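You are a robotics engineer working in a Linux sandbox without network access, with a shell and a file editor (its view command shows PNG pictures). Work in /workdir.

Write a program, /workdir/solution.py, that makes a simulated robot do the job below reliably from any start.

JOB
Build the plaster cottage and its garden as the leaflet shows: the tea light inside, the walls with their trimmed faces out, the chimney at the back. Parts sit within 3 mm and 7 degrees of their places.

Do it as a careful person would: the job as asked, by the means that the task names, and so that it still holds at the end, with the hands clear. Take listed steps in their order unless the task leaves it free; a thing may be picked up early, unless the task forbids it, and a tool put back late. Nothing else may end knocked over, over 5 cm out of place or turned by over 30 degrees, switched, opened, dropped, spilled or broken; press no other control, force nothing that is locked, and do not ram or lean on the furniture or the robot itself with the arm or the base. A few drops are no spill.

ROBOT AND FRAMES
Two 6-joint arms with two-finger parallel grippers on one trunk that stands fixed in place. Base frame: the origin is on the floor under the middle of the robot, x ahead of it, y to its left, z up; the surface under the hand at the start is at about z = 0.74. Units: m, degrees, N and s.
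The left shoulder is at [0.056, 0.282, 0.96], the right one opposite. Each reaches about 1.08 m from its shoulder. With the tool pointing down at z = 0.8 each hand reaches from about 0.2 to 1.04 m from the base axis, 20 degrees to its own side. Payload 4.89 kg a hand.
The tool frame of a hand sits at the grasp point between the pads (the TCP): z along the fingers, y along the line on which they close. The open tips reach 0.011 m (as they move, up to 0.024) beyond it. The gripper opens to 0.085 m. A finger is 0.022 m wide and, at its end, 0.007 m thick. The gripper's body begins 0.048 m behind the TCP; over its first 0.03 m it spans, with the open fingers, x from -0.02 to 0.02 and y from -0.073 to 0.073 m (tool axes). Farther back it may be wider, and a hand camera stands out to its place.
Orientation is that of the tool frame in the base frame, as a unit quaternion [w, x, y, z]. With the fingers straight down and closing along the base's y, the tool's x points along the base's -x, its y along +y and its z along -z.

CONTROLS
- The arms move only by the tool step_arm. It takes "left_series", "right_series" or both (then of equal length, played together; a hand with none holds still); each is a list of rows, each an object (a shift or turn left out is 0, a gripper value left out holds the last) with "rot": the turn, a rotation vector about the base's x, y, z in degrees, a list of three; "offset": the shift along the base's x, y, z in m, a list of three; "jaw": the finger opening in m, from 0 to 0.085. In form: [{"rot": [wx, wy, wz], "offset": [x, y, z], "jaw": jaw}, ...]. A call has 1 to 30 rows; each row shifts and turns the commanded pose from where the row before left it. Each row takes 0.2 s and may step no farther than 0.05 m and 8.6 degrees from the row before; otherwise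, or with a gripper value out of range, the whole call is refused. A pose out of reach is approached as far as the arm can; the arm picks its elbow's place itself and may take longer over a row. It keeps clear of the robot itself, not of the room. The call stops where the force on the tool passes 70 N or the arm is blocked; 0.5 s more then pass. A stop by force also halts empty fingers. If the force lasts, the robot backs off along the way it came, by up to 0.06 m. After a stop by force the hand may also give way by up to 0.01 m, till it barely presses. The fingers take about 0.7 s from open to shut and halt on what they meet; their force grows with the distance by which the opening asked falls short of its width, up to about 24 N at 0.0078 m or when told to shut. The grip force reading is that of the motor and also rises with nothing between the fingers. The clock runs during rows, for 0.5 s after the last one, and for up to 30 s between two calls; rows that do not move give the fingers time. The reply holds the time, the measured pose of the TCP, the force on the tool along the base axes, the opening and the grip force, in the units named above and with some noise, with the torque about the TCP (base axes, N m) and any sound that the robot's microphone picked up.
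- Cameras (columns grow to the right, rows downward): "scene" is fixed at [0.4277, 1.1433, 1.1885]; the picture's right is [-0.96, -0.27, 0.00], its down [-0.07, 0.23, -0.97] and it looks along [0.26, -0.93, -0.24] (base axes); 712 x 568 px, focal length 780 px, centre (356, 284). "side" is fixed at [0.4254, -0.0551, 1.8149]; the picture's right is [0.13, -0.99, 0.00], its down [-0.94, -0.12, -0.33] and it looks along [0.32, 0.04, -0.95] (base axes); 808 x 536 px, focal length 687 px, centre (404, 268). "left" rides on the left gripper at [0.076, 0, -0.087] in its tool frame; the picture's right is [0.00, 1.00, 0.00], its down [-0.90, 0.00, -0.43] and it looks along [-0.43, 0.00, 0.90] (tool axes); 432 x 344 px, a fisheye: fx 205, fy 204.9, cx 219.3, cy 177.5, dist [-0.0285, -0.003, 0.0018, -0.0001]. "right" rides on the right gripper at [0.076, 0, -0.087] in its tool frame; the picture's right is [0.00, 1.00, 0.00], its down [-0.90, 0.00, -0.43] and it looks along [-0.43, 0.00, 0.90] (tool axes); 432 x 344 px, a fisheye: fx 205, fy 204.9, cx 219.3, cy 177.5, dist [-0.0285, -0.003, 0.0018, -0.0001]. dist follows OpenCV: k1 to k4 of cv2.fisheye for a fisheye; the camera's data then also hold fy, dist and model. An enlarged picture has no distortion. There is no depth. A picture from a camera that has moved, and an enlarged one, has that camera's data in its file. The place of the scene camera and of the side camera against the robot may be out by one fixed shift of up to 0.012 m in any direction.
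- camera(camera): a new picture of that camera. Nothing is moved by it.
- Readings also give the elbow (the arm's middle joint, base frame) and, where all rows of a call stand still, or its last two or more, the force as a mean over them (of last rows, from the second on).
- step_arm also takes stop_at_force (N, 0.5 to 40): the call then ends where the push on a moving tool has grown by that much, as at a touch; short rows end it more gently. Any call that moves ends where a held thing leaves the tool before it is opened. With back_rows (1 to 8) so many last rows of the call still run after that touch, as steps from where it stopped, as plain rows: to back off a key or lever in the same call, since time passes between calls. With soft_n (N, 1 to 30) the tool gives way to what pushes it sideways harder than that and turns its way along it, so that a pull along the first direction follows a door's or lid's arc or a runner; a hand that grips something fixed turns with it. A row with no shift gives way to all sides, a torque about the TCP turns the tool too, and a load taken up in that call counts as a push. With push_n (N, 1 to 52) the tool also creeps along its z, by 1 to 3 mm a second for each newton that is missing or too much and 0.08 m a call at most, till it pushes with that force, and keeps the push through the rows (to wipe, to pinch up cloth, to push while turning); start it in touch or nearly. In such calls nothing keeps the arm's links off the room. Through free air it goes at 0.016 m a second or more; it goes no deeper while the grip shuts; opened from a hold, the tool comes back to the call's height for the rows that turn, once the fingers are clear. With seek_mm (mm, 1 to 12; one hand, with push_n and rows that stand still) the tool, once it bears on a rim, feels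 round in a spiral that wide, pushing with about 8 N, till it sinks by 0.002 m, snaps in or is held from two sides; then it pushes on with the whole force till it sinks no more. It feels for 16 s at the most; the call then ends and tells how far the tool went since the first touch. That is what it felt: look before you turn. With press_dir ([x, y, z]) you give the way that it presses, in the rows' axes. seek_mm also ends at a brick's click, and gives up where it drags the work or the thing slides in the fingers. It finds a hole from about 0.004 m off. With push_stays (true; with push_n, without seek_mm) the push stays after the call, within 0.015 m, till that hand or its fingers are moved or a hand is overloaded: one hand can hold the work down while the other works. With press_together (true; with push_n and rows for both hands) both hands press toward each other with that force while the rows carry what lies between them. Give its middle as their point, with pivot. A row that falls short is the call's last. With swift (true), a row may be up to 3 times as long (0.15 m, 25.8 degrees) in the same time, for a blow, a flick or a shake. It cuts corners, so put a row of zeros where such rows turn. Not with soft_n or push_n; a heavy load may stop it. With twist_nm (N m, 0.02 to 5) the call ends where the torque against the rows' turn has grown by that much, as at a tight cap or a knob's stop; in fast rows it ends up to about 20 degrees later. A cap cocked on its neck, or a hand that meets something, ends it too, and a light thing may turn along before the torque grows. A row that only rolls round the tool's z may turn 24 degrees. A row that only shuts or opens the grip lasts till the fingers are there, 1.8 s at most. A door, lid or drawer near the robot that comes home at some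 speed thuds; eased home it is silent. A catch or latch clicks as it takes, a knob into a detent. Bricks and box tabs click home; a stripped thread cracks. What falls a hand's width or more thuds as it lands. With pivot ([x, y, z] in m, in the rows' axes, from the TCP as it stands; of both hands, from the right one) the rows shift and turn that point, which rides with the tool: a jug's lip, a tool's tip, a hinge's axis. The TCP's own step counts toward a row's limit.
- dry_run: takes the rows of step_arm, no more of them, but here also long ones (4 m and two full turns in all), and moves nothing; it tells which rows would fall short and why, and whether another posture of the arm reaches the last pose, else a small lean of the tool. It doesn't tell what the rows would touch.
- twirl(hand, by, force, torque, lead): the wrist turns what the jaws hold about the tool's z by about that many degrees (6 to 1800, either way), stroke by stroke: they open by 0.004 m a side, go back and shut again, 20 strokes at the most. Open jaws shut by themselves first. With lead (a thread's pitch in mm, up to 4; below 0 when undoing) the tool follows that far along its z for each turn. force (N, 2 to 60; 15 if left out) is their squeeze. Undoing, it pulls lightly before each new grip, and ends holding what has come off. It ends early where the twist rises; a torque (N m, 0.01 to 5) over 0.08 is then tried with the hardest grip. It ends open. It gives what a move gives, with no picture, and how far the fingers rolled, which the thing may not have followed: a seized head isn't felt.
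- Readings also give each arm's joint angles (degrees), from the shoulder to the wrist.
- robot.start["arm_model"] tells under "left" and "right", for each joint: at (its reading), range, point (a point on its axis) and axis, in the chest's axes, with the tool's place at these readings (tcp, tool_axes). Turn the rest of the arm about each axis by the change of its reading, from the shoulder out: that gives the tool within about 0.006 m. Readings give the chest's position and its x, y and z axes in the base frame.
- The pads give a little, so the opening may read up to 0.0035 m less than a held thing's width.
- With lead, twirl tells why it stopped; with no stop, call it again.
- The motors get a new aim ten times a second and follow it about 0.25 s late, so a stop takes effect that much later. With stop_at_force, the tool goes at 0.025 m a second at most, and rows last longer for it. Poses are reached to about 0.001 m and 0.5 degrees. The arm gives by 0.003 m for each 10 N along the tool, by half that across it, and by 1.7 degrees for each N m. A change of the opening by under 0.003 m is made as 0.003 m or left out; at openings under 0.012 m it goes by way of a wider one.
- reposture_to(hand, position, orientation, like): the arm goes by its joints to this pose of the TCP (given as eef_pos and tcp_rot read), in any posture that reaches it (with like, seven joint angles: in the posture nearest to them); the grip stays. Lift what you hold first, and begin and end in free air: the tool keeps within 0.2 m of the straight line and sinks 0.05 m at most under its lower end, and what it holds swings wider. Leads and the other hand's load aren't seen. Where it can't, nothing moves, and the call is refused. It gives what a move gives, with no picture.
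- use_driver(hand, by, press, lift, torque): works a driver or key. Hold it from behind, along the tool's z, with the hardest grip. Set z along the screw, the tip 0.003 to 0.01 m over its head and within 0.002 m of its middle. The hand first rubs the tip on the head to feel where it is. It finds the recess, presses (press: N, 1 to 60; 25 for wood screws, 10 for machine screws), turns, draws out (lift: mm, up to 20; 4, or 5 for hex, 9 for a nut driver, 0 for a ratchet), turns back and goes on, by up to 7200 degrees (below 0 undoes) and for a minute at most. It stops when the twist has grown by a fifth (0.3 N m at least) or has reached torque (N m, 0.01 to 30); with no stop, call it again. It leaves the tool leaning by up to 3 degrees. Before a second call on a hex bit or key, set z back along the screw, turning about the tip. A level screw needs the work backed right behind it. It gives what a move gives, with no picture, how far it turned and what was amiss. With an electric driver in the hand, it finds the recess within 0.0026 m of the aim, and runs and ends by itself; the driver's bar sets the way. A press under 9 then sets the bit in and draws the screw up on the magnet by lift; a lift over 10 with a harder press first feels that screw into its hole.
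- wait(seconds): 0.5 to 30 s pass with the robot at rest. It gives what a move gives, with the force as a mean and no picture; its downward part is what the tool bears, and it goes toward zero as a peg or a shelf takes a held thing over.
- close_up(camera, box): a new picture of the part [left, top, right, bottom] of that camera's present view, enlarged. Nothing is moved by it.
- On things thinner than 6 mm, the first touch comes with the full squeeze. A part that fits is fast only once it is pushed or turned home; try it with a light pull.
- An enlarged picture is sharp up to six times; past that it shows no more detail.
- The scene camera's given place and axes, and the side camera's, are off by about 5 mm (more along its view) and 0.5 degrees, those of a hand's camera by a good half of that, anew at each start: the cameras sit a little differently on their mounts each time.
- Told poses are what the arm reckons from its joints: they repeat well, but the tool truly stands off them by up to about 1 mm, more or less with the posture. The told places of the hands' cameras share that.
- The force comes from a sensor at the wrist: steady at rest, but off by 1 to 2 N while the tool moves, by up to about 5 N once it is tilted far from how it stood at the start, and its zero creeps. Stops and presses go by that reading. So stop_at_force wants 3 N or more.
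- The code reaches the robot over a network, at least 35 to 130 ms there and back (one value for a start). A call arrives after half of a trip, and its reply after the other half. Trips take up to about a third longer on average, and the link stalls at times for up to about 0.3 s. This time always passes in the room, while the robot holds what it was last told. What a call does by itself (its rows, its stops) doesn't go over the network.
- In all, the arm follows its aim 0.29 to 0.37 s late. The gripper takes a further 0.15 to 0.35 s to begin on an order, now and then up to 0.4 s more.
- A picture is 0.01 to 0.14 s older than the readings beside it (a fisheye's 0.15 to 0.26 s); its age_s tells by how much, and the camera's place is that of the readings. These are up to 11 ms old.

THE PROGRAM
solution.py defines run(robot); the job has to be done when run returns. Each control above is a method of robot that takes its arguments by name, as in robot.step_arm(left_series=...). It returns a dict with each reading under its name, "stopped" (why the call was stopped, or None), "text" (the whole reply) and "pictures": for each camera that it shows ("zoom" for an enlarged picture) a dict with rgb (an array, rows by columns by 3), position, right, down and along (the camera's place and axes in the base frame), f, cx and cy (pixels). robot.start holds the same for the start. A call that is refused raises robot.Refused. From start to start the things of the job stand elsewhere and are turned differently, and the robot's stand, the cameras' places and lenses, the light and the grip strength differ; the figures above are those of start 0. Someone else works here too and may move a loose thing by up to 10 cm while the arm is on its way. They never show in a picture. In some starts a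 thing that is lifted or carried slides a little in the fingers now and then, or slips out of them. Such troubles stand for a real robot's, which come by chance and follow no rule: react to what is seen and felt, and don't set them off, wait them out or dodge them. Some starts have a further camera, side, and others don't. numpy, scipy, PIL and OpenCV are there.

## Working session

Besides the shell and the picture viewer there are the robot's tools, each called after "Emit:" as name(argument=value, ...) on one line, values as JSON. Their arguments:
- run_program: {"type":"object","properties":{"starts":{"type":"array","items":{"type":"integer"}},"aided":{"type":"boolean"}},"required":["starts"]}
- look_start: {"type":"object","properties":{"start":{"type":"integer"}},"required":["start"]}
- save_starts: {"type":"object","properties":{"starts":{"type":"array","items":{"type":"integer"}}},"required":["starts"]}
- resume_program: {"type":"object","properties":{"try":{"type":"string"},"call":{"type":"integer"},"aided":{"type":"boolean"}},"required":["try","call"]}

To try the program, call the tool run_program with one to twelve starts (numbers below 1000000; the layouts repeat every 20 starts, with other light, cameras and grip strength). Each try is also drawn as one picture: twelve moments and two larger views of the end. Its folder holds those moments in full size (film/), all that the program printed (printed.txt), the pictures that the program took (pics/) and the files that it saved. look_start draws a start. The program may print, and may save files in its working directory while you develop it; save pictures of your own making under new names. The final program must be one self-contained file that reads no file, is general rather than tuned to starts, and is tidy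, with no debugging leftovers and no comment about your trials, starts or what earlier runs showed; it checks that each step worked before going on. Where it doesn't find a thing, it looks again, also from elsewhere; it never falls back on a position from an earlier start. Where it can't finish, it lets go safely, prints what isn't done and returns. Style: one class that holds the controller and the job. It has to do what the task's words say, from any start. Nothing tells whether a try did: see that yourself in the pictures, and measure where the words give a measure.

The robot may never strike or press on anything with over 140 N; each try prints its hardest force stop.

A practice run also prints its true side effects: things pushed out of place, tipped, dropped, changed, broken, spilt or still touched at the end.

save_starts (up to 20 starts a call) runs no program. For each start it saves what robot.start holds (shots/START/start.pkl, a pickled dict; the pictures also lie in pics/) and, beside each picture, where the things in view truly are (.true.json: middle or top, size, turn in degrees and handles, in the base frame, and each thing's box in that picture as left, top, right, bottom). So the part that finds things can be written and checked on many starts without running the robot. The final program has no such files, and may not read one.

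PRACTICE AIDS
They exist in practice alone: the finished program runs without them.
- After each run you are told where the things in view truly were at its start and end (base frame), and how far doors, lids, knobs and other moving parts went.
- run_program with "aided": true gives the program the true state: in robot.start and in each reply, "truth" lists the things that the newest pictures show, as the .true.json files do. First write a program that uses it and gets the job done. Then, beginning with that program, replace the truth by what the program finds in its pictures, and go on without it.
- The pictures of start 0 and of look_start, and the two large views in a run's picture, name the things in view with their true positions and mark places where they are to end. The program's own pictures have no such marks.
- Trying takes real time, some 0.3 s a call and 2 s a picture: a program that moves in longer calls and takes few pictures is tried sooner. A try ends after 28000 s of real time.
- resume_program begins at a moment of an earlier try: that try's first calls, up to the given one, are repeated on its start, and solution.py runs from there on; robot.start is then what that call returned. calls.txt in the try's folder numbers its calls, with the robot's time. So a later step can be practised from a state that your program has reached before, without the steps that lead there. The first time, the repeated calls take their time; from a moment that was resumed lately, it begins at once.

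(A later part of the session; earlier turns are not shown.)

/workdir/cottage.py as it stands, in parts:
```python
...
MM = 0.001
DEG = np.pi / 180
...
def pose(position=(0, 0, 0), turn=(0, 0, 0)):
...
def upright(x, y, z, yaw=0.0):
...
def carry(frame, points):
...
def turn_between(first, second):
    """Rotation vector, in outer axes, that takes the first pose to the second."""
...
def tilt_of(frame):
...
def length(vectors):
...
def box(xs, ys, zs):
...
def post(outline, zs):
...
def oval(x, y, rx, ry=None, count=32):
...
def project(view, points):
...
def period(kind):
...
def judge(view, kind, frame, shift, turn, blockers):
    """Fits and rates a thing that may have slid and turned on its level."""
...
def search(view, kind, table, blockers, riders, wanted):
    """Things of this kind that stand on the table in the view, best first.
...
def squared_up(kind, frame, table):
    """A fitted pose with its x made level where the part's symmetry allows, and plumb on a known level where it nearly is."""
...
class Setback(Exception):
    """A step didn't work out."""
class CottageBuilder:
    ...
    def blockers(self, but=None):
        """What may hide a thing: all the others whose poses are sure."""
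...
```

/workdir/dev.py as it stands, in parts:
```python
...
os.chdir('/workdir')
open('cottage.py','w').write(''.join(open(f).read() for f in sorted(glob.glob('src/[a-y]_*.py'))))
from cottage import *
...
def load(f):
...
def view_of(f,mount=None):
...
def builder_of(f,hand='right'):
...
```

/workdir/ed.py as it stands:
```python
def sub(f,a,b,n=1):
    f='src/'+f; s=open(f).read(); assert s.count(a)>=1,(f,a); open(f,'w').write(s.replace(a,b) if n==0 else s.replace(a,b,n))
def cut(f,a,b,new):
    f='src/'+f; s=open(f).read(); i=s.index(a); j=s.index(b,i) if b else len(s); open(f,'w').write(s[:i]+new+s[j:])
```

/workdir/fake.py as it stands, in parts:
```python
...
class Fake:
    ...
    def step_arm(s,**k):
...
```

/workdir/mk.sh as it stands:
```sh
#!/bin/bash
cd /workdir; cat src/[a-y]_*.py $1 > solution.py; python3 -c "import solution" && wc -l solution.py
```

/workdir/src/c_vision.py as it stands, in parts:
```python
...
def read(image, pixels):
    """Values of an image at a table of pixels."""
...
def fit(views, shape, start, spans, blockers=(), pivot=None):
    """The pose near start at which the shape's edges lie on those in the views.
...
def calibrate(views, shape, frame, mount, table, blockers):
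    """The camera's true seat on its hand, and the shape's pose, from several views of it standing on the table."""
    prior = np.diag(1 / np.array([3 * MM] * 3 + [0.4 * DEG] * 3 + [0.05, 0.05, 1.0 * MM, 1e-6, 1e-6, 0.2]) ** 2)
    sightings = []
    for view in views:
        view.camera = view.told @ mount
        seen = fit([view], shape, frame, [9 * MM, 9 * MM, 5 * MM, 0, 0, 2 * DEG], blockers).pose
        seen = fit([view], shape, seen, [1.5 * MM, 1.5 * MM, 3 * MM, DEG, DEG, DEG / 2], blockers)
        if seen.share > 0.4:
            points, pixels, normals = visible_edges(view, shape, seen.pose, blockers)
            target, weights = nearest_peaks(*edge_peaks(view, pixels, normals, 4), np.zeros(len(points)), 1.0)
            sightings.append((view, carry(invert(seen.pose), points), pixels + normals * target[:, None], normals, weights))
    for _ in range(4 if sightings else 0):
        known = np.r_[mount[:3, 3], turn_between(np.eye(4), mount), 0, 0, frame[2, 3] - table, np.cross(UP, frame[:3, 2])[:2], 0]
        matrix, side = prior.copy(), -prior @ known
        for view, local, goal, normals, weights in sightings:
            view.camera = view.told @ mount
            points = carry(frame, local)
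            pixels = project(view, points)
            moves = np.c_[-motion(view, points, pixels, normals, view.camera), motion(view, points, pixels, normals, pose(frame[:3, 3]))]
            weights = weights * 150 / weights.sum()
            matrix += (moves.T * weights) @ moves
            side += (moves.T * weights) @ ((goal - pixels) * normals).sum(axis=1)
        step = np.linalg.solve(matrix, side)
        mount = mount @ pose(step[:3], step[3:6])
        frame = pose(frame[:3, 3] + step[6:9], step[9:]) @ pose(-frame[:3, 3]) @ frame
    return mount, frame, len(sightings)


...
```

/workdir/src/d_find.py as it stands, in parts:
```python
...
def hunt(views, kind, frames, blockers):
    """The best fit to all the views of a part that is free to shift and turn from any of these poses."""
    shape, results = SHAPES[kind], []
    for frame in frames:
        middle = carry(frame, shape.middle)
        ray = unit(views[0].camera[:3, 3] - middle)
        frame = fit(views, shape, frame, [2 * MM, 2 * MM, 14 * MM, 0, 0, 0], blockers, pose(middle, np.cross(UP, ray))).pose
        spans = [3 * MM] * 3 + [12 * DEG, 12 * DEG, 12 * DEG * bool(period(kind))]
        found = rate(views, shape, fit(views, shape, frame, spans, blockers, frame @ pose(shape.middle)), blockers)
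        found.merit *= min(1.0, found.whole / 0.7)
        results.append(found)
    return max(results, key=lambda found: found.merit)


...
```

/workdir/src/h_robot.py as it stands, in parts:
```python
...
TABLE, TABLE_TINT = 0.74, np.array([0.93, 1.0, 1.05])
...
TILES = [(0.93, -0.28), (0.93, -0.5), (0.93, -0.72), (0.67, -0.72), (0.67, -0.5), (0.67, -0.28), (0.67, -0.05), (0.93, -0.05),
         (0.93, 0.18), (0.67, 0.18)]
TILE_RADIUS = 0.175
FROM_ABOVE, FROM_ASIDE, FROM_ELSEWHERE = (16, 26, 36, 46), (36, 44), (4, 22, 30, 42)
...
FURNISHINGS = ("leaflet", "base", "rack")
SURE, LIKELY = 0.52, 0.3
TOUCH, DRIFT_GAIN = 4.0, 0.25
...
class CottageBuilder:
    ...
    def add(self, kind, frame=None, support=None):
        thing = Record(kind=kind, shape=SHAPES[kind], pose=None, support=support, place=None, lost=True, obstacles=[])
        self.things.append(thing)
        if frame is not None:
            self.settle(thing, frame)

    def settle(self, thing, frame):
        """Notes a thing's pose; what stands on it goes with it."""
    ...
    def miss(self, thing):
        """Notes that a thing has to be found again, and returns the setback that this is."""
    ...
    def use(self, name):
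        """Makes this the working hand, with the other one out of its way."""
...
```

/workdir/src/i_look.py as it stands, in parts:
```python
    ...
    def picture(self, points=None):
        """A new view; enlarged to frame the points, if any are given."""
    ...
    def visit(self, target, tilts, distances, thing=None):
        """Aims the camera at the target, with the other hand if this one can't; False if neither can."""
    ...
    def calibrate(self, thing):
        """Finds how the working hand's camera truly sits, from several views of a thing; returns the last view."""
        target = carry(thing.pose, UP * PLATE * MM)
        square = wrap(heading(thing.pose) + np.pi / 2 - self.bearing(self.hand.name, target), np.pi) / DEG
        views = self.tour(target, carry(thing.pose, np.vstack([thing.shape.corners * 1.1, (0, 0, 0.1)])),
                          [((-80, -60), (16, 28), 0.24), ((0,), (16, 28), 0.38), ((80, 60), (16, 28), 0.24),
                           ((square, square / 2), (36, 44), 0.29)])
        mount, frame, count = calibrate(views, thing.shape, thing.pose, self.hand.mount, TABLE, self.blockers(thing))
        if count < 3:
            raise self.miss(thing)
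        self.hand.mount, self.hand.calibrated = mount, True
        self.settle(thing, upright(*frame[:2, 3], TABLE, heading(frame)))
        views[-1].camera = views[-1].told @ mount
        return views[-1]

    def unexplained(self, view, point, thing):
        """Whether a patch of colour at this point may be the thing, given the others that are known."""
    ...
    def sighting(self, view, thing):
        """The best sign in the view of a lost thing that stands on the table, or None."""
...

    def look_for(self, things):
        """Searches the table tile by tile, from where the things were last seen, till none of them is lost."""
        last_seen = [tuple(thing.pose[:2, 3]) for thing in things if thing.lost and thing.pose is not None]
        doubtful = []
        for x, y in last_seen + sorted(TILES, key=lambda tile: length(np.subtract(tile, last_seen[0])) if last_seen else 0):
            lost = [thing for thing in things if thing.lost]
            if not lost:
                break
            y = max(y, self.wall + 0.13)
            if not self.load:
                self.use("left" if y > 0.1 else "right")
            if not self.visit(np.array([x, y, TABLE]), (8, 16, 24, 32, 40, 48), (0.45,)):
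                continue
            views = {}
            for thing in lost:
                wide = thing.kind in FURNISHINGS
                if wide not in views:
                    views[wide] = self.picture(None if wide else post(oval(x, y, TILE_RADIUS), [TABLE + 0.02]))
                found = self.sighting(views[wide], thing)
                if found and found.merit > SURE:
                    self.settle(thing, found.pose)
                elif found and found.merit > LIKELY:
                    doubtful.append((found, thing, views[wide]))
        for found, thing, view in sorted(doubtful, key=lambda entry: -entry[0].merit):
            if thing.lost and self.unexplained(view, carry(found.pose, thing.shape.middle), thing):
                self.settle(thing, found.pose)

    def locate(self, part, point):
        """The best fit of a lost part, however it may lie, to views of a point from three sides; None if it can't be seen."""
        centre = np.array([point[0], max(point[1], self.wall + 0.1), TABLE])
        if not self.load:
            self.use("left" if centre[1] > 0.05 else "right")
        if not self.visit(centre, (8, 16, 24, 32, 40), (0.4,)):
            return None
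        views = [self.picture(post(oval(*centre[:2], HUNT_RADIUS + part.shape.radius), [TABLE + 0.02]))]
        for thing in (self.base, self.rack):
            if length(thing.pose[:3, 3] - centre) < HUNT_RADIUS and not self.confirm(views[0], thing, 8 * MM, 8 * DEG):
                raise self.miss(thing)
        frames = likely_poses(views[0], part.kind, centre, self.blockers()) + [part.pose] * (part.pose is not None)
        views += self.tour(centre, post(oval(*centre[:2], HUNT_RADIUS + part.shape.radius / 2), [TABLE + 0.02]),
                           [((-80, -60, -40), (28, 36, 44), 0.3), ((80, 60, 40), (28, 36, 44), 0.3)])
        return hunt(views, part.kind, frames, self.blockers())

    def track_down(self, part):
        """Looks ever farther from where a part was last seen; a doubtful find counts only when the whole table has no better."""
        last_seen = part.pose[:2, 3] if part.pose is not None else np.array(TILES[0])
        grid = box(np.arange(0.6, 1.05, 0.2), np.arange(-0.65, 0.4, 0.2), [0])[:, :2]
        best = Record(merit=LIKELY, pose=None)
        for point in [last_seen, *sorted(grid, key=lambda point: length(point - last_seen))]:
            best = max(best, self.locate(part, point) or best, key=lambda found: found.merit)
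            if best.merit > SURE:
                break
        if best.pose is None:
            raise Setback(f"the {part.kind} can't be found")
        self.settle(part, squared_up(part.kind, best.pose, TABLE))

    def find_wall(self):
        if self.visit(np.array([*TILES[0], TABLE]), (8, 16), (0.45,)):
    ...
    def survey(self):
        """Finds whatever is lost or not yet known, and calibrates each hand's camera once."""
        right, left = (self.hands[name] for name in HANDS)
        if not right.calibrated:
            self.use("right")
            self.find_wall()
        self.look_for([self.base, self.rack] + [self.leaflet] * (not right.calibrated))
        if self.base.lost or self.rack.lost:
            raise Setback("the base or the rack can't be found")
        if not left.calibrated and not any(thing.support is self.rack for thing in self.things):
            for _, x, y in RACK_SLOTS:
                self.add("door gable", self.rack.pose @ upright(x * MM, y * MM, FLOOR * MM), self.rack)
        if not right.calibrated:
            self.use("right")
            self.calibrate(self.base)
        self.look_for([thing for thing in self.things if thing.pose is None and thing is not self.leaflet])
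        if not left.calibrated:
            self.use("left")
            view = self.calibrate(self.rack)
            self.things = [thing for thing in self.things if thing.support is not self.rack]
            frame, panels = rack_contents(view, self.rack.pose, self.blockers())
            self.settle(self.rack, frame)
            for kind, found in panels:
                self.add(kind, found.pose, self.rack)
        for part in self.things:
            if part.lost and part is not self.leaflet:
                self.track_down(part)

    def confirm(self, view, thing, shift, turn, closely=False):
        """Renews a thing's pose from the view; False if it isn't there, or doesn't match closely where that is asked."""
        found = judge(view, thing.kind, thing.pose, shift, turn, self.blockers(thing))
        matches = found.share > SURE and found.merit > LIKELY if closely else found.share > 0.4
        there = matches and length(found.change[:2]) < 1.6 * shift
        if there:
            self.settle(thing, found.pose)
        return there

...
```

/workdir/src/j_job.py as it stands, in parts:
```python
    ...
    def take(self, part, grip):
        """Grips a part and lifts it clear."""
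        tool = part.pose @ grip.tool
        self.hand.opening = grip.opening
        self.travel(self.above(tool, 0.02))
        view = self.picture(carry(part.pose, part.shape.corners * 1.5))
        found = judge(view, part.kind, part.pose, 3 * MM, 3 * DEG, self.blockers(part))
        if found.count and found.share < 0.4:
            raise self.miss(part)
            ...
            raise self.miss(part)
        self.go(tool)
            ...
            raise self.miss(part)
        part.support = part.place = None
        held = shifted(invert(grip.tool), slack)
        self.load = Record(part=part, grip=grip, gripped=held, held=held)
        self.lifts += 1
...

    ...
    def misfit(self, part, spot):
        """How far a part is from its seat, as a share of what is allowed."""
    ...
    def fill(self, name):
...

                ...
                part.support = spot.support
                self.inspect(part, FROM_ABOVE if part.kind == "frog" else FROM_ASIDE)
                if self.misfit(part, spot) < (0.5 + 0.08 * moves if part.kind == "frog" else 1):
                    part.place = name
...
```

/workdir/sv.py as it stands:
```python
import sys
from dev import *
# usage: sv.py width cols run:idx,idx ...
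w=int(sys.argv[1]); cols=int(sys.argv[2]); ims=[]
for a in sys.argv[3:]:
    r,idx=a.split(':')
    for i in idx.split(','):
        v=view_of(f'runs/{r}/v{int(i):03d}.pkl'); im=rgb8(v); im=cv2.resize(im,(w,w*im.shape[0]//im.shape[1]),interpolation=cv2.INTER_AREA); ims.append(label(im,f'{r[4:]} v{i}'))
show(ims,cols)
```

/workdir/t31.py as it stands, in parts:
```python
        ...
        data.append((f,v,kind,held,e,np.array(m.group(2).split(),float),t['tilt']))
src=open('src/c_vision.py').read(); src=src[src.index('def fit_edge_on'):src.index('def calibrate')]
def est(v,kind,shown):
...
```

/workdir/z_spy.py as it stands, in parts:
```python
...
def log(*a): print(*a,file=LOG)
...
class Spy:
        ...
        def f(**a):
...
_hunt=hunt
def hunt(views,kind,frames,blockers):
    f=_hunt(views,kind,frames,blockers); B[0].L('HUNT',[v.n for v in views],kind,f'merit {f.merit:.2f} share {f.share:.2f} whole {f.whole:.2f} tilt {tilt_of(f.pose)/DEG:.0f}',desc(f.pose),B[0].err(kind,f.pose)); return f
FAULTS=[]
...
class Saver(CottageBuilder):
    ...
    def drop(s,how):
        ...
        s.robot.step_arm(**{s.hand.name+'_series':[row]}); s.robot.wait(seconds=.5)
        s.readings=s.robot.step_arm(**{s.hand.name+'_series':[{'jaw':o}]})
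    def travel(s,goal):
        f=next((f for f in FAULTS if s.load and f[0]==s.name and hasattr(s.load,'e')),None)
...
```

```bash
cd /workdir && cat > t45.py <<'E'
from dev import *
import re,collections
R=collections.defaultdict(list)
for d in sorted(glob.glob('runs/029_start*')+glob.glob('runs/027_start*')+glob.glob('runs/020_start*')+glob.glob('runs/019_start*')):
    Ls=open(d+'/log.txt').read().splitlines()
    for a,b in zip(Ls,Ls[1:]):
        m=re.search(r'v(\d+) confirm (.*?) (FAIL)? merit (\S+) share (\S+) n (\d+).*tilt (\d+)',a)
        if m and m.group(2) not in('base','rack'):
            R[m.group(2)[-5:],'placed' if 'misfit' in b else 'src'].append((float(m.group(5)),d[5:]+'/v'+m.group(1),m.group(7)))
        elif m: R[m.group(2),''].append((float(m.group(5)),d[5:]+'/v'+m.group(1),m.group(7)))
for k,x in sorted(R.items()):
    x.sort(); print(k,len(x),np.percentile([a[0] for a in x],[0,5,25,50]),x[:3])
E
python3 t45.py
cat > t46.py <<'E'
# calibration self-check statistics
from dev import *
import re
for d in sorted(sum([glob.glob(f'runs/{r}_start*') for r in sys.argv[1:]],[])):
    fs=sorted(glob.glob(d+'/v*.pkl'))[:75]; P=[load(f) for f in fs]; out=[]
    for hand,kind in(('right','base'),('left','rack')):
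        k=next((k for k,p in enumerate(P) if p['hand']==hand and not np.allclose(p['mount'],np.eye(4))),None)
        if k is None: continue
        j=[i for i in range(k) if P[i]['hand']==hand][-4:]; b=builder_of(fs[j[-1]]); t=getattr(b,kind); b2=builder_of(fs[j[-1]+1]); T=getattr(b2,kind).pose
        if kind=='rack' and length(turn_between(T,t.pose))>1: T=T@upright(0,0,0,np.pi)
        out.append(kind+' '+' '.join('%.2f'%fit([view_of(fs[i],P[k]['mount'])],t.shape,T,[MM,MM,0,0,0,.3*DEG],b.blockers(t)).share for i in j))
    print(d[5:],*out)
E
(python3 t46.py 030 029 > tmp/a.txt & python3 t46.py 027 020 > tmp/b.txt; wait); cat tmp/a.txt tmp/b.txt
```

```text
('base', '') 925 [0.7  0.82 0.92 0.97] [(0.7, '027_start105/v89', '0'), (0.72, '020_start9/v92', '0'), (0.73, '027_start104/v99', '0')]
('fence', 'placed') 71 [0.35 0.66 0.69 0.73] [(0.35, '027_start102/v83', '12'), (0.36, '027_start102/v91', '12'), (0.63, '027_start13/v87', '0')]
('fence', 'src') 45 [0.26 0.4  0.63 0.68] [(0.26, '020_start13/v92', '0'), (0.27, '020_start13/v93', '0'), (0.4, '020_start13/v104', '0')]
('frog', 'placed') 40 [0.39 0.93 0.98 0.98] [(0.39, '027_start105/v66', '7'), (0.93, '027_start101/v67', '0'), (0.93, '027_start101/v87', '0')]
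('frog', 'src') 26 [0.27 0.72 0.81 0.87] [(0.27, '027_start105/v65', '7'), (0.72, '020_start10/v67', '0'), (0.74, '027_start102/v64', '0')]
('gable', 'placed') 42 [0.82 0.85 0.9  0.94] [(0.82, '027_start105/v24', '0'), (0.82, '029_start114/v29', '0'), (0.85, '020_start9/v34', '0')]
('gable', 'src') 46 [0.87 0.9  0.93 0.95] [(0.87, '020_start0/v37', '0'), (0.88, '029_start118/v35', '0'), (0.9, '020_start9/v25', '0')]
('imney', 'placed') 36 [0.83 0.84 0.89 0.92] [(0.83, '027_start105/v50', '0'), (0.83, '027_start105/v83', '0'), (0.85, '020_start0/v99', '0')]
('imney', 'src') 19 [0.7  0.79 0.84 0.87] [(0.7, '027_start105/v45', '0'), (0.8, '020_start0/v62', '0'), (0.8, '029_start114/v57', '0')]
('light', 'placed') 22 [0.8  0.81 0.84 0.87] [(0.8, '020_start9/v24', '0'), (0.81, '020_start12/v29', '0'), (0.84, '020_start0/v32', '0')]
('light', 'src') 26 [0.81 0.83 0.85 0.88] [(0.81, '027_start105/v15', '0'), (0.83, '027_start100/v29', '0'), (0.83, '027_start104/v20', '0')]
('rack', '') 138 [0.71 0.85 0.91 0.97] [(0.71, '020_start0/v36', '0'), (0.73, '020_start10/v37', '0'), (0.74, '027_start104/v26', '0')]
('roof', 'placed') 36 [0.69 0.73 0.8  0.82] [(0.69, '027_start104/v96', '0'), (0.7, '027_start105/v82', '0'), (0.74, '029_start118/v111', '0')]
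('roof', 'src') 122 [0.51 0.61 0.69 0.76] [(0.51, '029_start114/v61', '0'), (0.52, '027_start102/v52', '0'), (0.55, '027_start104/v64', '0')]
('stool', 'placed') 36 [0.95 0.96 0.98 0.99] [(0.95, '029_start118/v116', '0'), (0.96, '027_start100/v88', '0'), (0.96, '029_start118/v96', '0')]
('stool', 'src') 19 [0.71 0.77 0.86 0.97] [(0.71, '020_start9/v71', '0'), (0.78, '027_start4/v78', '0'), (0.78, '029_start113/v78', '0')]
('tree', 'placed') 72 [0.86 0.88 0.92 0.95] [(0.86, '029_start118/v113', '0'), (0.88, '020_start11/v86', '0'), (0.88, '020_start13/v67', '0')]
('tree', 'src') 38 [0.86 0.89 0.97 0.98] [(0.86, '027_start102/v59', '0'), (0.86, '029_start114/v68', '0'), (0.89, '029_start114/v63', '0')]
('wall', 'placed') 42 [0.7  0.83 0.92 0.95] [(0.7, '029_start118/v53', '9'), (0.78, '027_start105/v34', '0'), (0.83, '029_start114/v42', '0')]
('wall', 'src') 60 [0.01 0.5  0.86 0.91] [(0.01, '029_start119/v41', '0'), (0.01, '029_start119/v42', '0'), (0.46, '029_start118/v52', '9')]
020_start0 base 1.00 1.00 1.00 0.95 rack 0.81 0.98 0.94 0.94
020_start10 base 1.00 1.00 1.00 0.97 rack 0.74 0.87 0.90 0.78
020_start11 base 0.99 1.00 0.99 0.96
020_start12 base 1.00 1.00 1.00 0.97
020_start13 base 0.99 1.00 1.00 0.93 rack 0.96 0.98 0.96 0.83
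020_start9 base 0.99 1.00 0.99 0.91 rack 0.87 0.93 0.87 0.94
027_start100 base 0.99 1.00 1.00 0.95 rack 0.85 0.91 0.88 0.94
027_start101 base 1.00 1.00 1.00 0.99
027_start102 base 0.99 1.00 0.99 0.99
027_start104 base 0.98 0.99 0.99 0.94 rack 0.96 0.95 0.95 0.96
027_start105 base 0.99 1.00 1.00 0.94
027_start12 base 1.00 1.00 1.00 0.97 rack 0.88 0.89 0.86 0.79
027_start13 base 1.00 1.00 0.99 0.94 rack 0.96 0.98 0.97 0.83
027_start4 base 0.99 1.00 1.00 0.96 rack 0.98 1.00 0.98 0.92Traceback (most recent call last):
  File "/workdir/t46.py", line 2, in <module>
    from dev import *
  File "/workdir/dev.py", line 5, in <module>
    np.set_printoptions(precision=2,suppress=True,linewidth=180)
    ^^
NameError: name 'np' is not defined
```

```bash
cd /workdir && python3 - <<'E'
s=open('dev.py').read()
s=s.replace("open('cottage.py','w').write(''.join(open(f).read() for f in sorted(glob.glob('src/[a-y]_*.py'))))","open(f'tmp/c{os.getpid()}','w').write(''.join(open(f).read() for f in sorted(glob.glob('src/[a-y]_*.py')))); os.replace(f'tmp/c{os.getpid()}','cottage.py')")
open('dev.py','w').write(s)
E
cat > t47.py <<'E'
from dev import *
import re,collections
R=collections.defaultdict(list)
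for d in sorted(sum([glob.glob(f'runs/{r}_start*') for r in sys.argv[1:]],[])):
    Ls=open(d+'/log.txt').read().splitlines()
    for a,b_ in zip(Ls,Ls[1:]):
        m=re.search(r'v(\d+) confirm (.*?) (FAIL)? merit (\S+) share (\S+) n (\d+).*tilt (\d+)',a)
        if m and m.group(2) not in('base','rack') and ('misfit' in b_ or m.group(7)!='0'):
            kind=m.group(2); f=d+'/v%03d.pkl'%int(m.group(1)); v=view_of(f); b=builder_of(f); c=[t for t in b.things if t.kind==kind]
            if not c: continue
            t=min(c,key=lambda t:length(project(v,carry(t.pose,t.shape.middle))-v.size/2))
            r=judge(v,kind,t.pose,2.5*MM,4*DEG,b.blockers(t))
            q=fit([v],t.shape,t.pose,[2.5*MM,2.5*MM,0,10*DEG,10*DEG,4*DEG*bool(period(kind))],b.blockers(t),t.pose)
            if m.group(7)!='0': print(f[5:],kind,'true',m.group(7),'share %.2f -> %.2f tilt %.1f'%(r.share,q.share,tilt_of(q.pose)/DEG))
            else: R[kind[-5:]].append((tilt_of(q.pose)/DEG,q.share-r.share))
for k,x in sorted(R.items()): print(k,len(x),np.percentile(x,[50,90,100],axis=0).T.ravel())
E
(python3 t47.py 029 019 > tmp/a.txt & python3 t47.py 027 020 > tmp/b.txt; wait); cat tmp/a.txt tmp/b.txt
```

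```text
029_start118/v052.pkl wall true 9 share 0.49 -> 0.79 tilt 8.6
029_start118/v053.pkl wall true 9 share 0.70 -> 0.83 tilt 5.0
029_start118/v054.pkl wall true 9 share 0.74 -> 0.79 tilt 3.1
fence 28 [1.28 2.03 2.49 0.01 0.02 0.02]
frog 15 [1.91 2.97 3.32 0.   0.02 0.02]
gable 16 [0.46 0.72 0.73 0.   0.01 0.01]
imney 14 [0.65 0.96 1.11 0.   0.01 0.01]
light 8 [0.88 1.07 1.11 0.   0.01 0.02]
roof 14 [0.59 0.83 0.85 0.   0.01 0.02]
stool 14 [1.6  2.4  3.77 0.   0.02 0.03]
tree 28 [1.04 1.97 2.55 0.   0.01 0.02]
wall 15 [0.95 1.42 1.52 0.01 0.02 0.02]
027_start102/v083.pkl fence true 12 share 0.39 -> 0.45 tilt 1.7
027_start102/v091.pkl fence true 12 share 0.36 -> 0.38 tilt 1.5
027_start105/v049.pkl roof true 1 share 0.65 -> 0.65 tilt 1.2
027_start105/v065.pkl frog true 7 share 0.31 -> 0.91 tilt 3.2
027_start105/v066.pkl frog true 7 share 0.30 -> 0.96 tilt 1.1
027_start105/v086.pkl frog true 7 share 0.93 -> 0.95 tilt 1.5
027_start105/v087.pkl frog true 7 share 0.91 -> 0.93 tilt 0.9
fence 41 [1.07 2.45 3.74 0.01 0.03 0.04]
frog 23 [1.84 3.17 3.71 0.   0.03 0.03]
gable 26 [0.31 0.6  0.85 0.   0.01 0.01]
imney 22 [ 0.55  0.78  0.87 -0.    0.01  0.01]
light 14 [ 0.99  1.62  1.69 -0.    0.01  0.01]
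roof 22 [0.51 1.   1.24 0.   0.01 0.03]
stool 22 [0.9  2.57 2.67 0.   0.01 0.01]
tree 44 [0.88 1.91 4.46 0.   0.01 0.02]
wall 26 [0.79 1.85 4.69 0.   0.01 0.02]
```

```bash
cd /workdir && grep -n -i -E "frog" runs/027_start105/log.txt | cut -c1-170; python3 chk.py 027; python3 chk.py 029; python3 sv.py 400 4 027_start105:63,65,66,86
```

```text
11:30s c23 r v10 sighting frog 0.75 err [ 0.9 -1.5  0.1] yaw 2.7 tilt 0
159:417s c242 r == PLAN frog right  cost 5.3 [ 0.   2.8 27.4 -0.  -0.  -0. ] w 28 at [ 649.5 -455.4  740.     0.     0.    70.7] cpu 0
160:420s c244 r v61 confirm frog  merit 0.80 share 0.84 n 110 d [-1.7  1.6 -1.5] err [-0.7  0.1  0.1] yaw 1.2 tilt 0
161:423s c246 r v62 hover frog share 0.77 merit 0.74 n 110 [ 0.3 -0.6  0.4] err [-0.7  0.1  0.1] yaw 1.2 tilt 0
164:428s c250 r   gripped frog [-0.1  0.6 -0.2] gap 28.0 16.8
165:436s c253 r v63   in hand frog centre [-0.  -7.9] foot -0.0 turn -0.0 true [-3.   0.2 -0.6] tilt 1
167:438s c255 r v64   in hand frog centre [ 0.  -7.8] foot 0.0 turn 0.0 true [-3.   0.3 -0.7] tilt 1
172:452s c263 r v65 confirm frog FAIL merit 0.22 share 0.27 n 59 d [0.8 1.5 0.6] err [-1.   5.5 -1.9] yaw 1.4 tilt 7
174:453s c265 r v66 confirm frog  merit 0.33 share 0.39 n 56 d [ 1.5 -0.5 -1.6] err [-0.4  3.4 -1.9] yaw -0.9 tilt 7
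175:453s c265 r misfit 0.52 frog [ 0.3  1.5  0.   0.   0.  -1.6]
239:555s c333 r misfit 0.52 frog [ 0.3  1.5 -0.   0.   0.  -1.6]
241:556s c335 r v86 confirm frog  merit 0.92 share 0.93 n 60 d [-0.1 -3.5  3. ] err [-0.3  0.2 -1.9] yaw 2.4 tilt 7
242:556s c335 r misfit 1.39 frog [ 3.8  1.6 -0.   0.   0.   1.4]
243:556s c335 r == PLAN frog right  cost 8.5 [ 0.   2.8 27.4 -0.  -0.  -0. ] w 28 at [ 849.9 -269.7  752.     0.     0.   -92.6] cpu 0
245:558s c337 r v87 confirm frog  merit 0.89 share 0.91 n 61 d [ 0.  -0.   0.4] err [-0.3 -0.1 -1.9] yaw 2.8 tilt 7
246:561s c339 r v88 hover frog share 0.67 merit 0.67 n 59 [-0.9  1.  -0.3] err [-0.3 -0.1 -1.9] yaw 2.8 tilt 7
249:568s c343 r   gripped frog [ 0.2 -0.6  1.8] gap 28.0 15.9
250:572s c346 r v89   in hand frog centre [0. 3.] foot 0.0 turn 0.0 true [ 0.4 -0.3  2.4] tilt 8
252:574s c348 r v90   in hand frog centre [0.  3.2] foot 0.0 turn 0.0 true [ 0.5 -0.2  1.9] tilt 8
257:584s c354 r v91 confirm frog  merit 0.96 share 0.98 n 60 d [ 0.7 -1.7 -1.9] err [-0.8  0.2  0.1] yaw 2.1 tilt 0
258:584s c354 r misfit 0.63 frog [ 1.7  0.9  0.   0.   0.  -1.9]
259:584s c354 r == PLAN frog right  cost 8.5 [ 0.   2.8 27.4 -0.  -0.  -0. ] w 28 at [ 849.5 -267.5  752.     0.     0.   -95.9] cpu 0
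261:586s c356 r v92 confirm frog  merit 0.96 share 0.98 n 58 d [ 0.2 -0.  -0.2] err [-1.  -0.1  0.1] yaw 1.9 tilt 0
262:589s c358 r v93 hover frog share 0.93 merit 0.93 n 59 [ 0.4  0.1 -0.5] err [-1.  -0.1  0.1] yaw 1.9 tilt 0
265:596s c362 r   gripped frog [ 0.1 -0.3 -0.5] gap 28.0 15.8
266:599s c365 r v94   in hand frog centre [0.  1.3] foot 0.0 turn 0.0 true [ 1.8 -0.3 -1.6] tilt 1
268:601s c367 r v95   in hand frog centre [-0.   1.4] foot -0.0 turn 0.0 true [ 1.5 -0.2 -1.6] tilt 1
273:611s c373 r v96 confirm frog  merit 0.96 share 1.00 n 58 d [0.1 0.8 0.1] err [-0.9 -0.2  0.1] yaw 1.9 tilt 0
274:611s c373 r misfit 0.26 frog [-0.8  0.  -0.   0.   0.   0.1]
4 | 
12 | roof [495.8 126.4 -53.5] -105 t0; chimney [ 312.6   84.6 -124.6] -6 t0; left tree [267.9  -1.2  -8. ] 0 t0; right tree [95.9 -1.2 -8. ] 0 t0; frog [205.3  36.3 -12.1] -129 t0; toadstool [-30.7 154.   -8. ] 0 t0; left fence [-146.1    6.4    0.4] 19 t0; right fence [-250.1    6.4    0.4] 19 t0
13 | roof [-0.3 -1.6  1.5] 0 t0
100 | 
101 | 
102 | roof [-1.   0.8  1.5] 0 t0; right fence [-4.6 -0.4  4.4] 1 t12
104 | 
105 | 
112 | 
113 | roof [ 0.7 -1.2  1.5] -1 t0; chimney [ 1.5 -1.6 -0.6] -0 t0
114 | front gable [ -0.5 -10.   -0.1] 0 t14; chimney [0.5 2.1 0.4] 0 t0
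115 | 
116 | 
117 | 
118 | back gable [-0.4 10.  -0.1] 0 t13; front gable [ 0.3 -8.   0.9] 0 t10
119 | right wall [-70.3  -0.7  -0.1] -180 t0; roof [ 112.7 -367.6  -53.5] -95 t0; chimney [ 163.3 -262.7 -124.6] 13 t0; left tree [  58.  -204.2   -8. ] -0 t0; right tree [  15.8 -214.8   -8. ] 0 t0; frog [-34.7 222.9 -12.1] 26 t0; toadstool [ -58.5 -194.3   -8. ] -0 t0; left fence [-123.3  349.8    0.4] -89 t0; right fence [-227.3  349.8    0.4] -89 t0
```

View /workdir/m.png

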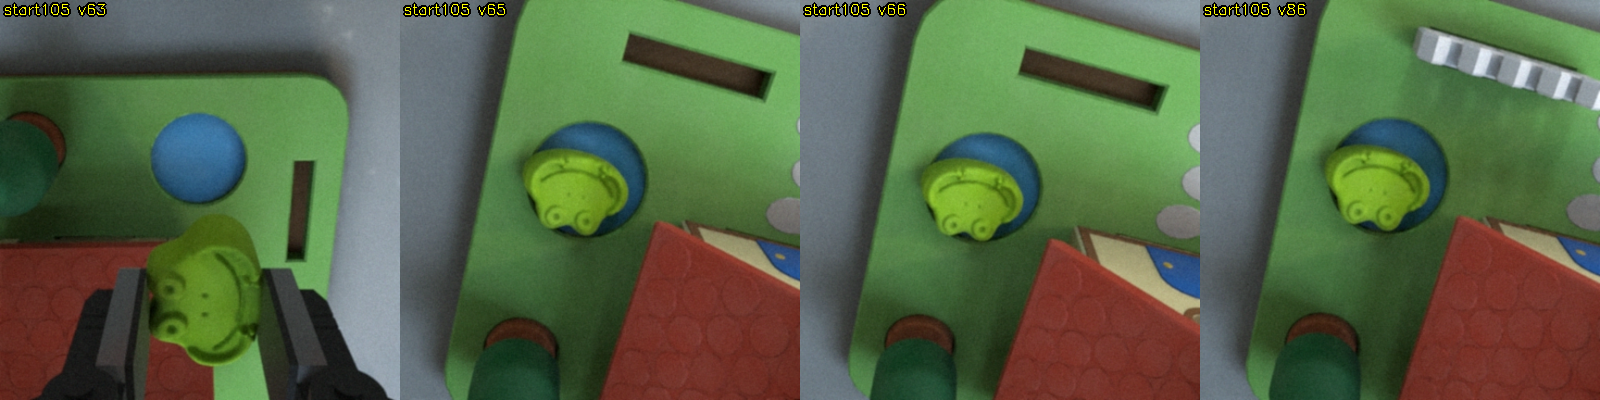

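```bash
cd /workdir && python3 t46.py 030; python3 - <<'E'
from ed import *
cut('i_look.py','    def look_for(self, things):','    def locate(','''    def scout(self, point, things):
        """Looks down at a point for those of the things that are lost; returns the signs of them that aren't sure."""
        lost, point = [thing for thing in things if thing.lost], np.array([point[0], max(point[1], self.wall + 0.13), TABLE])
        if lost and not self.load:
            self.use("left" if point[1] > 0.1 else "right")
        if not lost or not self.visit(point, (8, 16, 24, 32, 40, 48), (0.45,)):
            return []
        views, signs = {}, []
        for thing in lost:
            wide = thing.kind in FURNISHINGS
            if wide not in views:
                views[wide] = self.picture(None if wide else post(oval(*point[:2], TILE_RADIUS), [TABLE + 0.02]))
            found = self.sighting(views[wide], thing)
            if found and found.merit > SURE and (thing is self.leaflet or length(found.pose[:3, 3] - point) < 1.2 * TILE_RADIUS):
                self.settle(thing, found.pose)
            elif found and found.merit > LIKELY:
                signs.append((found, thing, views[wide]))
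        return signs

    def look_for(self, things):
        """Searches the table tile by tile, from where the things were last seen; each unsure sign gets a look of its own."""
        last_seen = [thing.pose[:2, 3] for thing in things if thing.lost and thing.pose is not None]
        doubtful = []
        for point in last_seen + sorted(TILES, key=lambda tile: length(tile - last_seen[0]) if last_seen else 0):
            for sign in self.scout(point, things):
                doubtful += [sign, *self.scout(sign[0].pose[:2, 3], [sign[1]])]
        for found, thing, view in sorted(doubtful, key=lambda sign: -sign[0].merit):
            if thing.lost and self.unexplained(view, carry(found.pose, thing.shape.middle), thing):
                self.settle(thing, found.pose)

''')
sub('i_look.py','''        mount, frame, count = calibrate(views, thing.shape, thing.pose, self.hand.mount, TABLE, self.blockers(thing))
        if count < 3:
            raise self.miss(thing)
''','''        mount, frame = calibrate(views, thing.shape, thing.pose, self.hand.mount, TABLE, self.blockers(thing))
        for view in views:
            view.camera = view.told @ mount
        if sum(fit([view], thing.shape, frame, [MM, MM, 0, 0, 0, DEG / 3], self.blockers(thing)).share > 0.6 for view in views) < 3:
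            raise self.miss(thing)
''')
sub('i_look.py','''        views[-1].camera = views[-1].told @ mount
''','')
sub('c_vision.py','    return mount, frame, len(sightings)','    return mount, frame')
sub('i_look.py','''            for kind, found in panels:
                self.add(kind, found.pose, self.rack)
''','''            for kind, found in panels:
                self.add(kind, found.pose, self.rack)
                if found.merit < LIKELY:
                    self.miss(self.things[-1])
''')
cut('i_look.py','    def confirm(self',None,'''    def confirm(self, view, thing, shift, turn, least=0.4):
        """Renews a thing's pose from the view; False if that share of its edges, or a part's colours, aren't there."""
        found = judge(view, thing.kind, thing.pose, shift, turn, self.blockers(thing))
        there = found.share > least and length(found.change[:2]) < 1.6 * shift and (found.merit > LIKELY or least < SURE)
        if there:
            self.settle(thing, found.pose)
        return there

    def inspect(self, part, tilts, least=SURE):
        """Renews a part's pose from close by, and that of the base or rack that it stands on."""
        lost, play = part, (2.5 * MM, 4 * DEG) if part.support else (8 * MM, 8 * DEG)
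        for tilts in (tilts, FROM_ELSEWHERE):
            middle = carry(part.pose, part.shape.middle)
            if self.visit(middle, tilts, np.array([0.16, 0.2, 0.25]) + part.shape.radius, part):
                reach = part.shape.radius + (0.05 if part.support else 0.015)
                view = self.picture(middle + box(*[(-reach * 0.7, reach * 0.7)] * 3))
                lost = part.support if part.support and not self.confirm(view, part.support, 8 * MM, 3 * DEG) else part
                if lost is part and self.confirm(view, part, *play, least):
                    return
        raise self.miss(lost)

''')
sub('j_job.py','''                self.inspect(part, FROM_ABOVE if part.kind == "frog" else FROM_ASIDE)
''','''                least = SURE if part.hunted or part.kind in ("fence", "roof") else SEATED
                self.inspect(part, FROM_ABOVE if part.kind == "frog" else FROM_ASIDE, least)
''')
sub('j_job.py','''        part.support = part.place = None
        held''','''        part.support, part.place, part.hunted = None, None, False
        held''')
sub('i_look.py','''        self.settle(part, squared_up(part.kind, best.pose, TABLE))
''','''        self.settle(part, squared_up(part.kind, best.pose, TABLE))
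        part.hunted = True
''')
sub('h_robot.py','place=None, lost=True, obstacles=[])','place=None, lost=True, hunted=False, obstacles=[])')
sub('h_robot.py','SURE, LIKELY = 0.52, 0.3','SEATED, SURE, LIKELY = 0.76, 0.52, 0.3')
sub('j_job.py','''                if self.misfit(part, spot) < (0.5 + 0.08 * moves if part.kind == "frog" else 1):''','''                if self.misfit(part, spot) < (0.68 + 0.05 * moves if part.kind == "frog" else 1):''')
E
grep -E "INJECT|HUNT|MISS|STOP|== PLAN|SOUND" runs/030_start123/log.txt | cut -c1-175 | head -30;  grep -E "INJECT|HUNT|MISS|STOP|== PLAN|SOUND" runs/030_start124/log.txt | cut -c1-175 | head -20; grep -A12 -E "INJECT" runs/030_start126/log.txt | grep -E "INJECT|HUNT|MISS|STOP|== PLAN|SOUND"| cut -c1-175
```

```text
030_start120 base 1.00 1.00 1.00 0.95 rack 0.99 0.98 0.96 0.92
030_start121 base 0.99 1.00 1.00 0.94
030_start122 base 0.99 1.00 0.99 0.92
030_start123 base 0.99 1.00 0.99 0.96 rack 0.86 0.87 0.84 0.95
030_start124 base 0.99 1.00 1.00 0.96 rack 0.94 0.92 0.91 0.95
030_start125 base 0.98 0.99 0.99 0.97
030_start126 base 1.00 1.00 1.00 0.93 rack 0.05 0.60 0.41 0.58
030_start127 base 0.99 1.00 1.00 0.97 rack 0.93 0.99 0.94 0.85
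61s c46 l == PLAN tea light right  cost 1.0 [  -0.    -0.    33.2   -0.     0.  -165. ] w 36 at [ 585.6 -172.7  740.     0.     0.     0. ] cpu 0
79s c57 r INJECT ('tea light', 0.15)
88s c64 r MISS light recover 1726
97s c71 r HUNT [25, 26, 27] light merit 0.09 share 0.28 whole 0.85 tilt 88 [ 670.6 -178.4  760.8    2.3   57.2   87.7] err [80.1 -0.1  3.5] yaw 0.0 tilt 0
108s c77 r HUNT [28, 29, 30] light merit 0.09 share 0.38 whole 0.69 tilt 23 [ 736.7 -172.2  746.1   22.    -2.1   -6.1] err [128.1   0.1   4.3] yaw -0.0 tilt 0
120s c83 r HUNT [31, 32, 33] light merit 0.10 share 0.17 whole 0.56 tilt 91 [710.2  36.6 759.7  -7.9 -56.7 -97.9] err [ 84.9 218.    1.4] yaw 0.0 tilt 0
131s c89 r HUNT [34, 35, 36] light merit 0.61 share 0.84 whole 1.00 tilt 1 [ 608.8 -178.5  740.8    0.3   -0.6   -0. ] err [0.6 0.4 0.3] yaw -0.0 tilt 0
131s c89 r == PLAN tea light right  cost 0.6 [  -0.    -0.    33.2   -0.     0.  -165. ] w 36 at [ 608.6 -178.6  740.     0.     0.    -0. ] cpu 0
162s c108 r == PLAN back gable left  cost 0.9 [ -0.    0.   76.5  -0.    0.  180. ] w 10 at [740.  183.5 748.    0.    0.   72. ] cpu 0
184s c119 l INJECT ('back gable', 0.15)
194s c125 l MISS heart gable recover 1726
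210s c133 r HUNT [45, 46, 47] heart gable merit 0.16 share 0.33 whole 0.79 tilt 12 [ 680.6 -203.1  744.6   -4.9  -11.3   77. ] err [ -34.  -273.8   -4.3] yaw -176.0 tilt 0
226s c139 r HUNT [48, 49, 50] heart gable merit 0.27 share 0.46 whole 0.96 tilt 36 [ 689.5 -164.3  759.3    1.5  -33.5  -81.1] err [ -44.2 -240.6    2.1] yaw 25.9 tilt 0
241s c145 r HUNT [51, 52, 53] heart gable merit 0.27 share 0.45 whole 0.80 tilt 27 [ 848.1 -222.4  749.3   -1.1  -25.8  -90.8] err [ 120.9 -296.4   -3.9] yaw 16.2 tilt 0
257s c151 r HUNT [54, 55, 56] heart gable merit 0.38 share 0.41 whole 0.95 tilt 27 [588.2  63.2 753.   24.9  -6.9 162.4] err [-122.8  -33.2   -0.1] yaw -90.6 tilt 0
272s c157 r HUNT [57, 58, 59] heart gable merit 0.22 share 0.25 whole 0.71 tilt 6 [ 722.1   52.4  746.2   -2.8   -5.7 -105.7] err [ 12.2 -20.2  -1.9] yaw 1.3 tilt 0
287s c163 r HUNT [60, 61, 62] heart gable merit 0.23 share 0.38 whole 1.00 tilt 5 [ 494.2 -454.   748.9   -1.9   -4.3   90.5] err [-214.5 -527.3    0.9] yaw -162.5 tilt 0
303s c169 r HUNT [63, 64, 65] heart gable merit 0.05 share 0.17 whole 0.97 tilt 108 [ 762.1 -299.1  771.5   52.7  -14.3  -14.3] err [  44.8 -419.4  -40.3] yaw 92.7 tilt 0
319s c175 r HUNT [66, 67, 68] heart gable merit 0.28 share 0.46 whole 0.89 tilt 12 [ 928.8 -233.8  748.3    2.3  -11.6  -76.5] err [ 213.8 -310.8   -0.6] yaw 30.5 tilt 0
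333s c181 r HUNT [69, 70, 71] heart gable merit 0.10 share 0.37 whole 0.74 tilt 20 [914.7 -91.2 747.4  -2.3 -19.8 -83.7] err [ 192.8 -164.2   -3.5] yaw 23.3 tilt 0
352s c188 l HUNT [72, 73, 74] heart gable merit 0.46 share 0.47 whole 0.90 tilt 9 [586.5 197.5 749.2  -6.8  -5.8  70.6] err [-123.5  128.3    0.7] yaw 177.6 tilt 0
368s c194 l HUNT [75, 76, 77] heart gable merit 0.27 share 0.91 whole 0.96 tilt 104 [731.  208.2 767.1 -40.7  37.9 138.4] err [ 58.6 168.1 -41.6] yaw -114.6 tilt 0
387s c201 r HUNT [78, 79, 80] heart gable merit 0.23 share 0.38 whole 0.82 tilt 20 [ 951.  -338.9  744.9    1.8  -19.9  -82. ] err [ 228.9 -415.5   -6. ] yaw 25.0 tilt 0
407s c208 l HUNT [81, 82, 83] heart gable merit 0.12 share 0.23 whole 0.61 tilt 30 [1067.8   74.8  751.3   12.   -26.   102.8] err [340.5 -10.4  -3.2] yaw -150.2 tilt 0
423s c213 r HUNT [84, 85] heart gable merit 0.13 share 0.22 whole 0.87 tilt 33 [ 650.9 -576.3  749.    -8.8  -29.7 -103.3] err [ -79.6 -643.8   -6.7] yaw 3.7 tilt 0
434s c217 r HUNT [86, 87] heart gable merit 0.10 share 0.16 whole 1.00 tilt 40 [ 733.1 -750.5  752.8  -36.8   -3.6 -169.8] err [  25.  -793.9   -6.7] yaw -62.8 tilt 0
457s c229 l HUNT [88, 89, 90] heart gable merit 0.30 share 0.33 whole 0.74 tilt 8 [664.6 259.3 745.4   7.8  -1.6 -20.4] err [-41.8 177.7  -3. ] yaw 86.6 tilt 0
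473s c235 l HUNT [91, 92, 93] heart gable merit 0.27 share 0.87 whole 0.98 tilt 103 [731.2 208.1 767.5 -41.1  38.  138.4] err [ 58.7 168.3 -40.3] yaw -114.6 tilt 0
490s c240 r HUNT [94, 95] heart gable merit 0.22 share 0.37 whole 1.00 tilt 38 [ 908.6 -728.8  747.6  -34.4    8.9  -11.9] err [ 211.2 -774.3  -10.8] yaw 95.1 tilt 0
509s c247 l HUNT [96, 97, 98] heart gable merit 0.06 share 0.10 whole 0.99 tilt 40 [1095.2  472.8  752.8   18.4  -31.5  -61.6] err [363.2 382.1  -6.3] yaw 45.4 tilt 0
56s c42 l == PLAN tea light right  cost 1.1 [  -0.    -0.    33.2   -0.     0.  -150. ] w 36 at [649.6  66.  740.    0.    0.    0. ] cpu 0
74s c52 r INJECT ('tea light', 0.0)
83s c59 r MISS light recover 1726
92s c66 r HUNT [23, 24, 25] light merit 0.07 share 0.21 whole 0.72 tilt 89 [ 929.9 -153.1  759.8  -17.8  -54.5 -108.1] err [ 262.3 -215.7    2. ] yaw -0.0 tilt 0
103s c72 r HUNT [26, 27, 28] light merit 0.10 share 0.34 whole 0.54 tilt 90 [ 794.2 -126.8  757.9   10.    56.4   80. ] err [ 160.4 -197.8   -0.1] yaw 0.0 tilt 0
114s c78 r HUNT [29, 30, 31] light merit 0.08 share 0.26 whole 0.72 tilt 91 [ 793.7 -127.4  761.     8.9   56.6   81.1] err [ 159.9 -198.2    2.7] yaw -0.0 tilt 0
125s c84 r HUNT [32, 33, 34] light merit 0.08 share 0.19 whole 0.56 tilt 91 [ 930.9 -152.9  757.9  -18.2  -54.3 -108.6] err [ 263.3 -215.3   -0.3] yaw -0.0 tilt 0
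136s c90 r HUNT [35, 36, 37] light merit 0.08 share 0.23 whole 0.70 tilt 92 [ 930.9 -154.2  760.3   15.4  -55.1  -74.4] err [ 263.1 -226.9    1.6] yaw -0.0 tilt 0
148s c96 r HUNT [38, 39, 40] light merit 0.45 share 0.74 whole 1.00 tilt 0 [651.3  70.  739.5   0.1  -0.   -0. ] err [ 0.3  2.  -1. ] yaw -0.0 tilt 0
160s c102 r HUNT [41, 42, 43] light merit 0.06 share 0.23 whole 1.00 tilt 88 [ 646.8 -162.9  763.2   47.8   31.5   33.4] err [   5.4 -245.5    5.9] yaw 0.0 tilt 0
177s c109 l HUNT [44, 45, 46] light merit 0.24 share 0.28 whole 0.99 tilt 89 [690.9 170.9 770.   16.9  54.8  72.9] err [56.6 97.8 12.2] yaw 0.0 tilt 0
192s c116 r HUNT [47, 48, 49] light merit 0.04 share 0.23 whole 0.90 tilt 94 [ 871.3 -382.9  759.2   26.   -50.9  -62.9] err [ 204.8 -458.9    0.1] yaw 0.0 tilt 0
208s c123 l HUNT [50, 51, 52] light merit 0.06 share 0.25 whole 0.65 tilt 90 [895.3 252.4 753.5 -48.5  30.5 147.8] err [253.7 199.2  -4.4] yaw -0.0 tilt 0
224s c130 r HUNT [53, 54, 55] light merit 0.04 share 0.15 whole 1.00 tilt 90 [ 893.2 -454.4  763.3   43.4  -37.4  -40.7] err [ 230.8 -535.7    5.4] yaw -0.0 tilt 0
241s c137 l HUNT [56, 57, 58] light merit 0.73 share 0.87 whole 1.00 tilt 4 [ 651.7   67.8  741.4   -3.2   -2.8 -154.3] err [-0.2  0.7  0.8] yaw 0.0 tilt 0
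241s c137 l == PLAN tea light right  cost 1.1 [ 0.  -0.  33.2 -0.  -0.  -0. ] w 36 at [ 650.8   68.7  740.     0.     0.  -154.3] cpu 0
279s c160 r == PLAN back gable left relay cost 9.0 [ 23.4  -0.   69.9  -0.  -15.8  -0. ] w 10 at [877.6 208.2 748.    0.    0.   74.8] cpu 0
301s c171 l INJECT ('back gable', 0.15)
308s c177 l MISS heart gable recover 1726
326s c185 r HUNT [67, 68, 69] heart gable merit 0.15 share 0.38 whole 0.78 tilt 10 [ 761.6 -105.3  748.4    2.6   -9.7   91.3] err [ -95.7 -205.6   -0.2] yaw -163.7 tilt 0
274s c173 l INJECT ('left wall', 0.4)
282s c179 l MISS wall recover 1726
298s c187 r HUNT [60, 61, 62] wall merit 0.51 share 0.83 whole 0.94 tilt 90 [ 681.9  104.2  744.7  -34.1  -46.1 -126.5] err [-0.7  1.  -0.4] yaw 0.5 tilt 90
312s c193 r HUNT [63, 64, 65] wall merit 0.11 share 0.44 whole 0.30 tilt 95 [659.2 -62.6 751.9  -1.2 -57.1 -91.1] err [ -28.8 -182.     4.4] yaw 35.9 tilt 90
325s c199 r HUNT [66, 67, 68] wall merit 0.13 share 0.39 whole 0.55 tilt 17 [684.5 -76.3 735.6  16.3   1.2  -3.1] err [  25.1 -204.3   17.5] yaw 123.9 tilt 90
344s c206 l HUNT [69, 70, 71] wall merit 0.69 share 0.85 whole 1.00 tilt 90 [ 682.3  104.1  744.   -33.8  -46.2 -126.2] err [-0.4  0.7 -0.8] yaw 0.8 tilt 90
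423s c237 l INJECT ('right wall', 0.15)
433s c244 l MISS wall recover 1726
447s c252 r HUNT [80, 81, 82] wall merit 0.16 share 0.26 whole 1.00 tilt 7 [ 497.4 -175.7  747.2   -0.1   -7.1  -83.5] err [-198.1 -191.7   -0.9] yaw 8.5 tilt 0
461s c258 r HUNT [83, 84, 85] wall merit 0.20 share 0.33 whole 1.00 tilt 3 [ 494.2 -133.7  747.1    2.6   -0.7   90.6] err [-198.1 -151.    -0.7] yaw -177.4 tilt 0
473s c262 r HUNT [86, 87] wall merit 0.28 share 0.46 whole 1.00 tilt 1 [ 494.  -505.1  747.9   -0.5   -0.2   90.9] err [-198.1 -520.9    0.1] yaw -177.1 tilt 0
486s c268 r HUNT [88, 89, 90] wall merit 0.54 share 0.89 whole 0.66 tilt 89 [ 666.9   44.6  759.3  -42.7  -38.2 -138.2] err [ 0.2  2.6 -2.3] yaw -0.2 tilt 90
486s c268 r == PLAN right wall right relay cost 10.3 [  0.   16.3  33.6  42.    0.  -90. ] w 68 at [ 666.9   44.6  759.3  -42.7  -38.2 -138.2] cpu 8
```

```bash
cd /workdir && python3 - <<'E'
from ed import *
sub('d_find.py','        found.merit *= min(1.0, found.whole / 0.7)','        found.merit *= found.share * min(1.0, found.whole / 0.7)')
sub('i_look.py','best = Record(merit=LIKELY, pose=None)','best = Record(merit=LIKELY / 2, pose=None)')
sub('i_look.py','''            if best.merit > SURE:
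                break''','''            if best.merit > LIKELY:
                break''')
s=open('z_spy.py').read()
s=s.replace("""        s.readings=s.robot.step_arm(**{s.hand.name+'_series':[{'jaw':o}]})
""","""        s.readings=s.robot.step_arm(**{s.hand.name+'_series':[{'jaw':o}]}); raise Setback('INJECTED')
""")
s=s.replace("    f=_hunt(views,kind,frames,blockers); ","    f=_hunt(views,kind,frames,blockers); pickle.dump((kind,[v.n for v in views],f.pose),open('h%03d.pkl'%views[0].n,'wb')); ")
open('z_spy.py','w').write(s)
E
./mk.sh z_spy.py
```

```text
1953 solution.py
```

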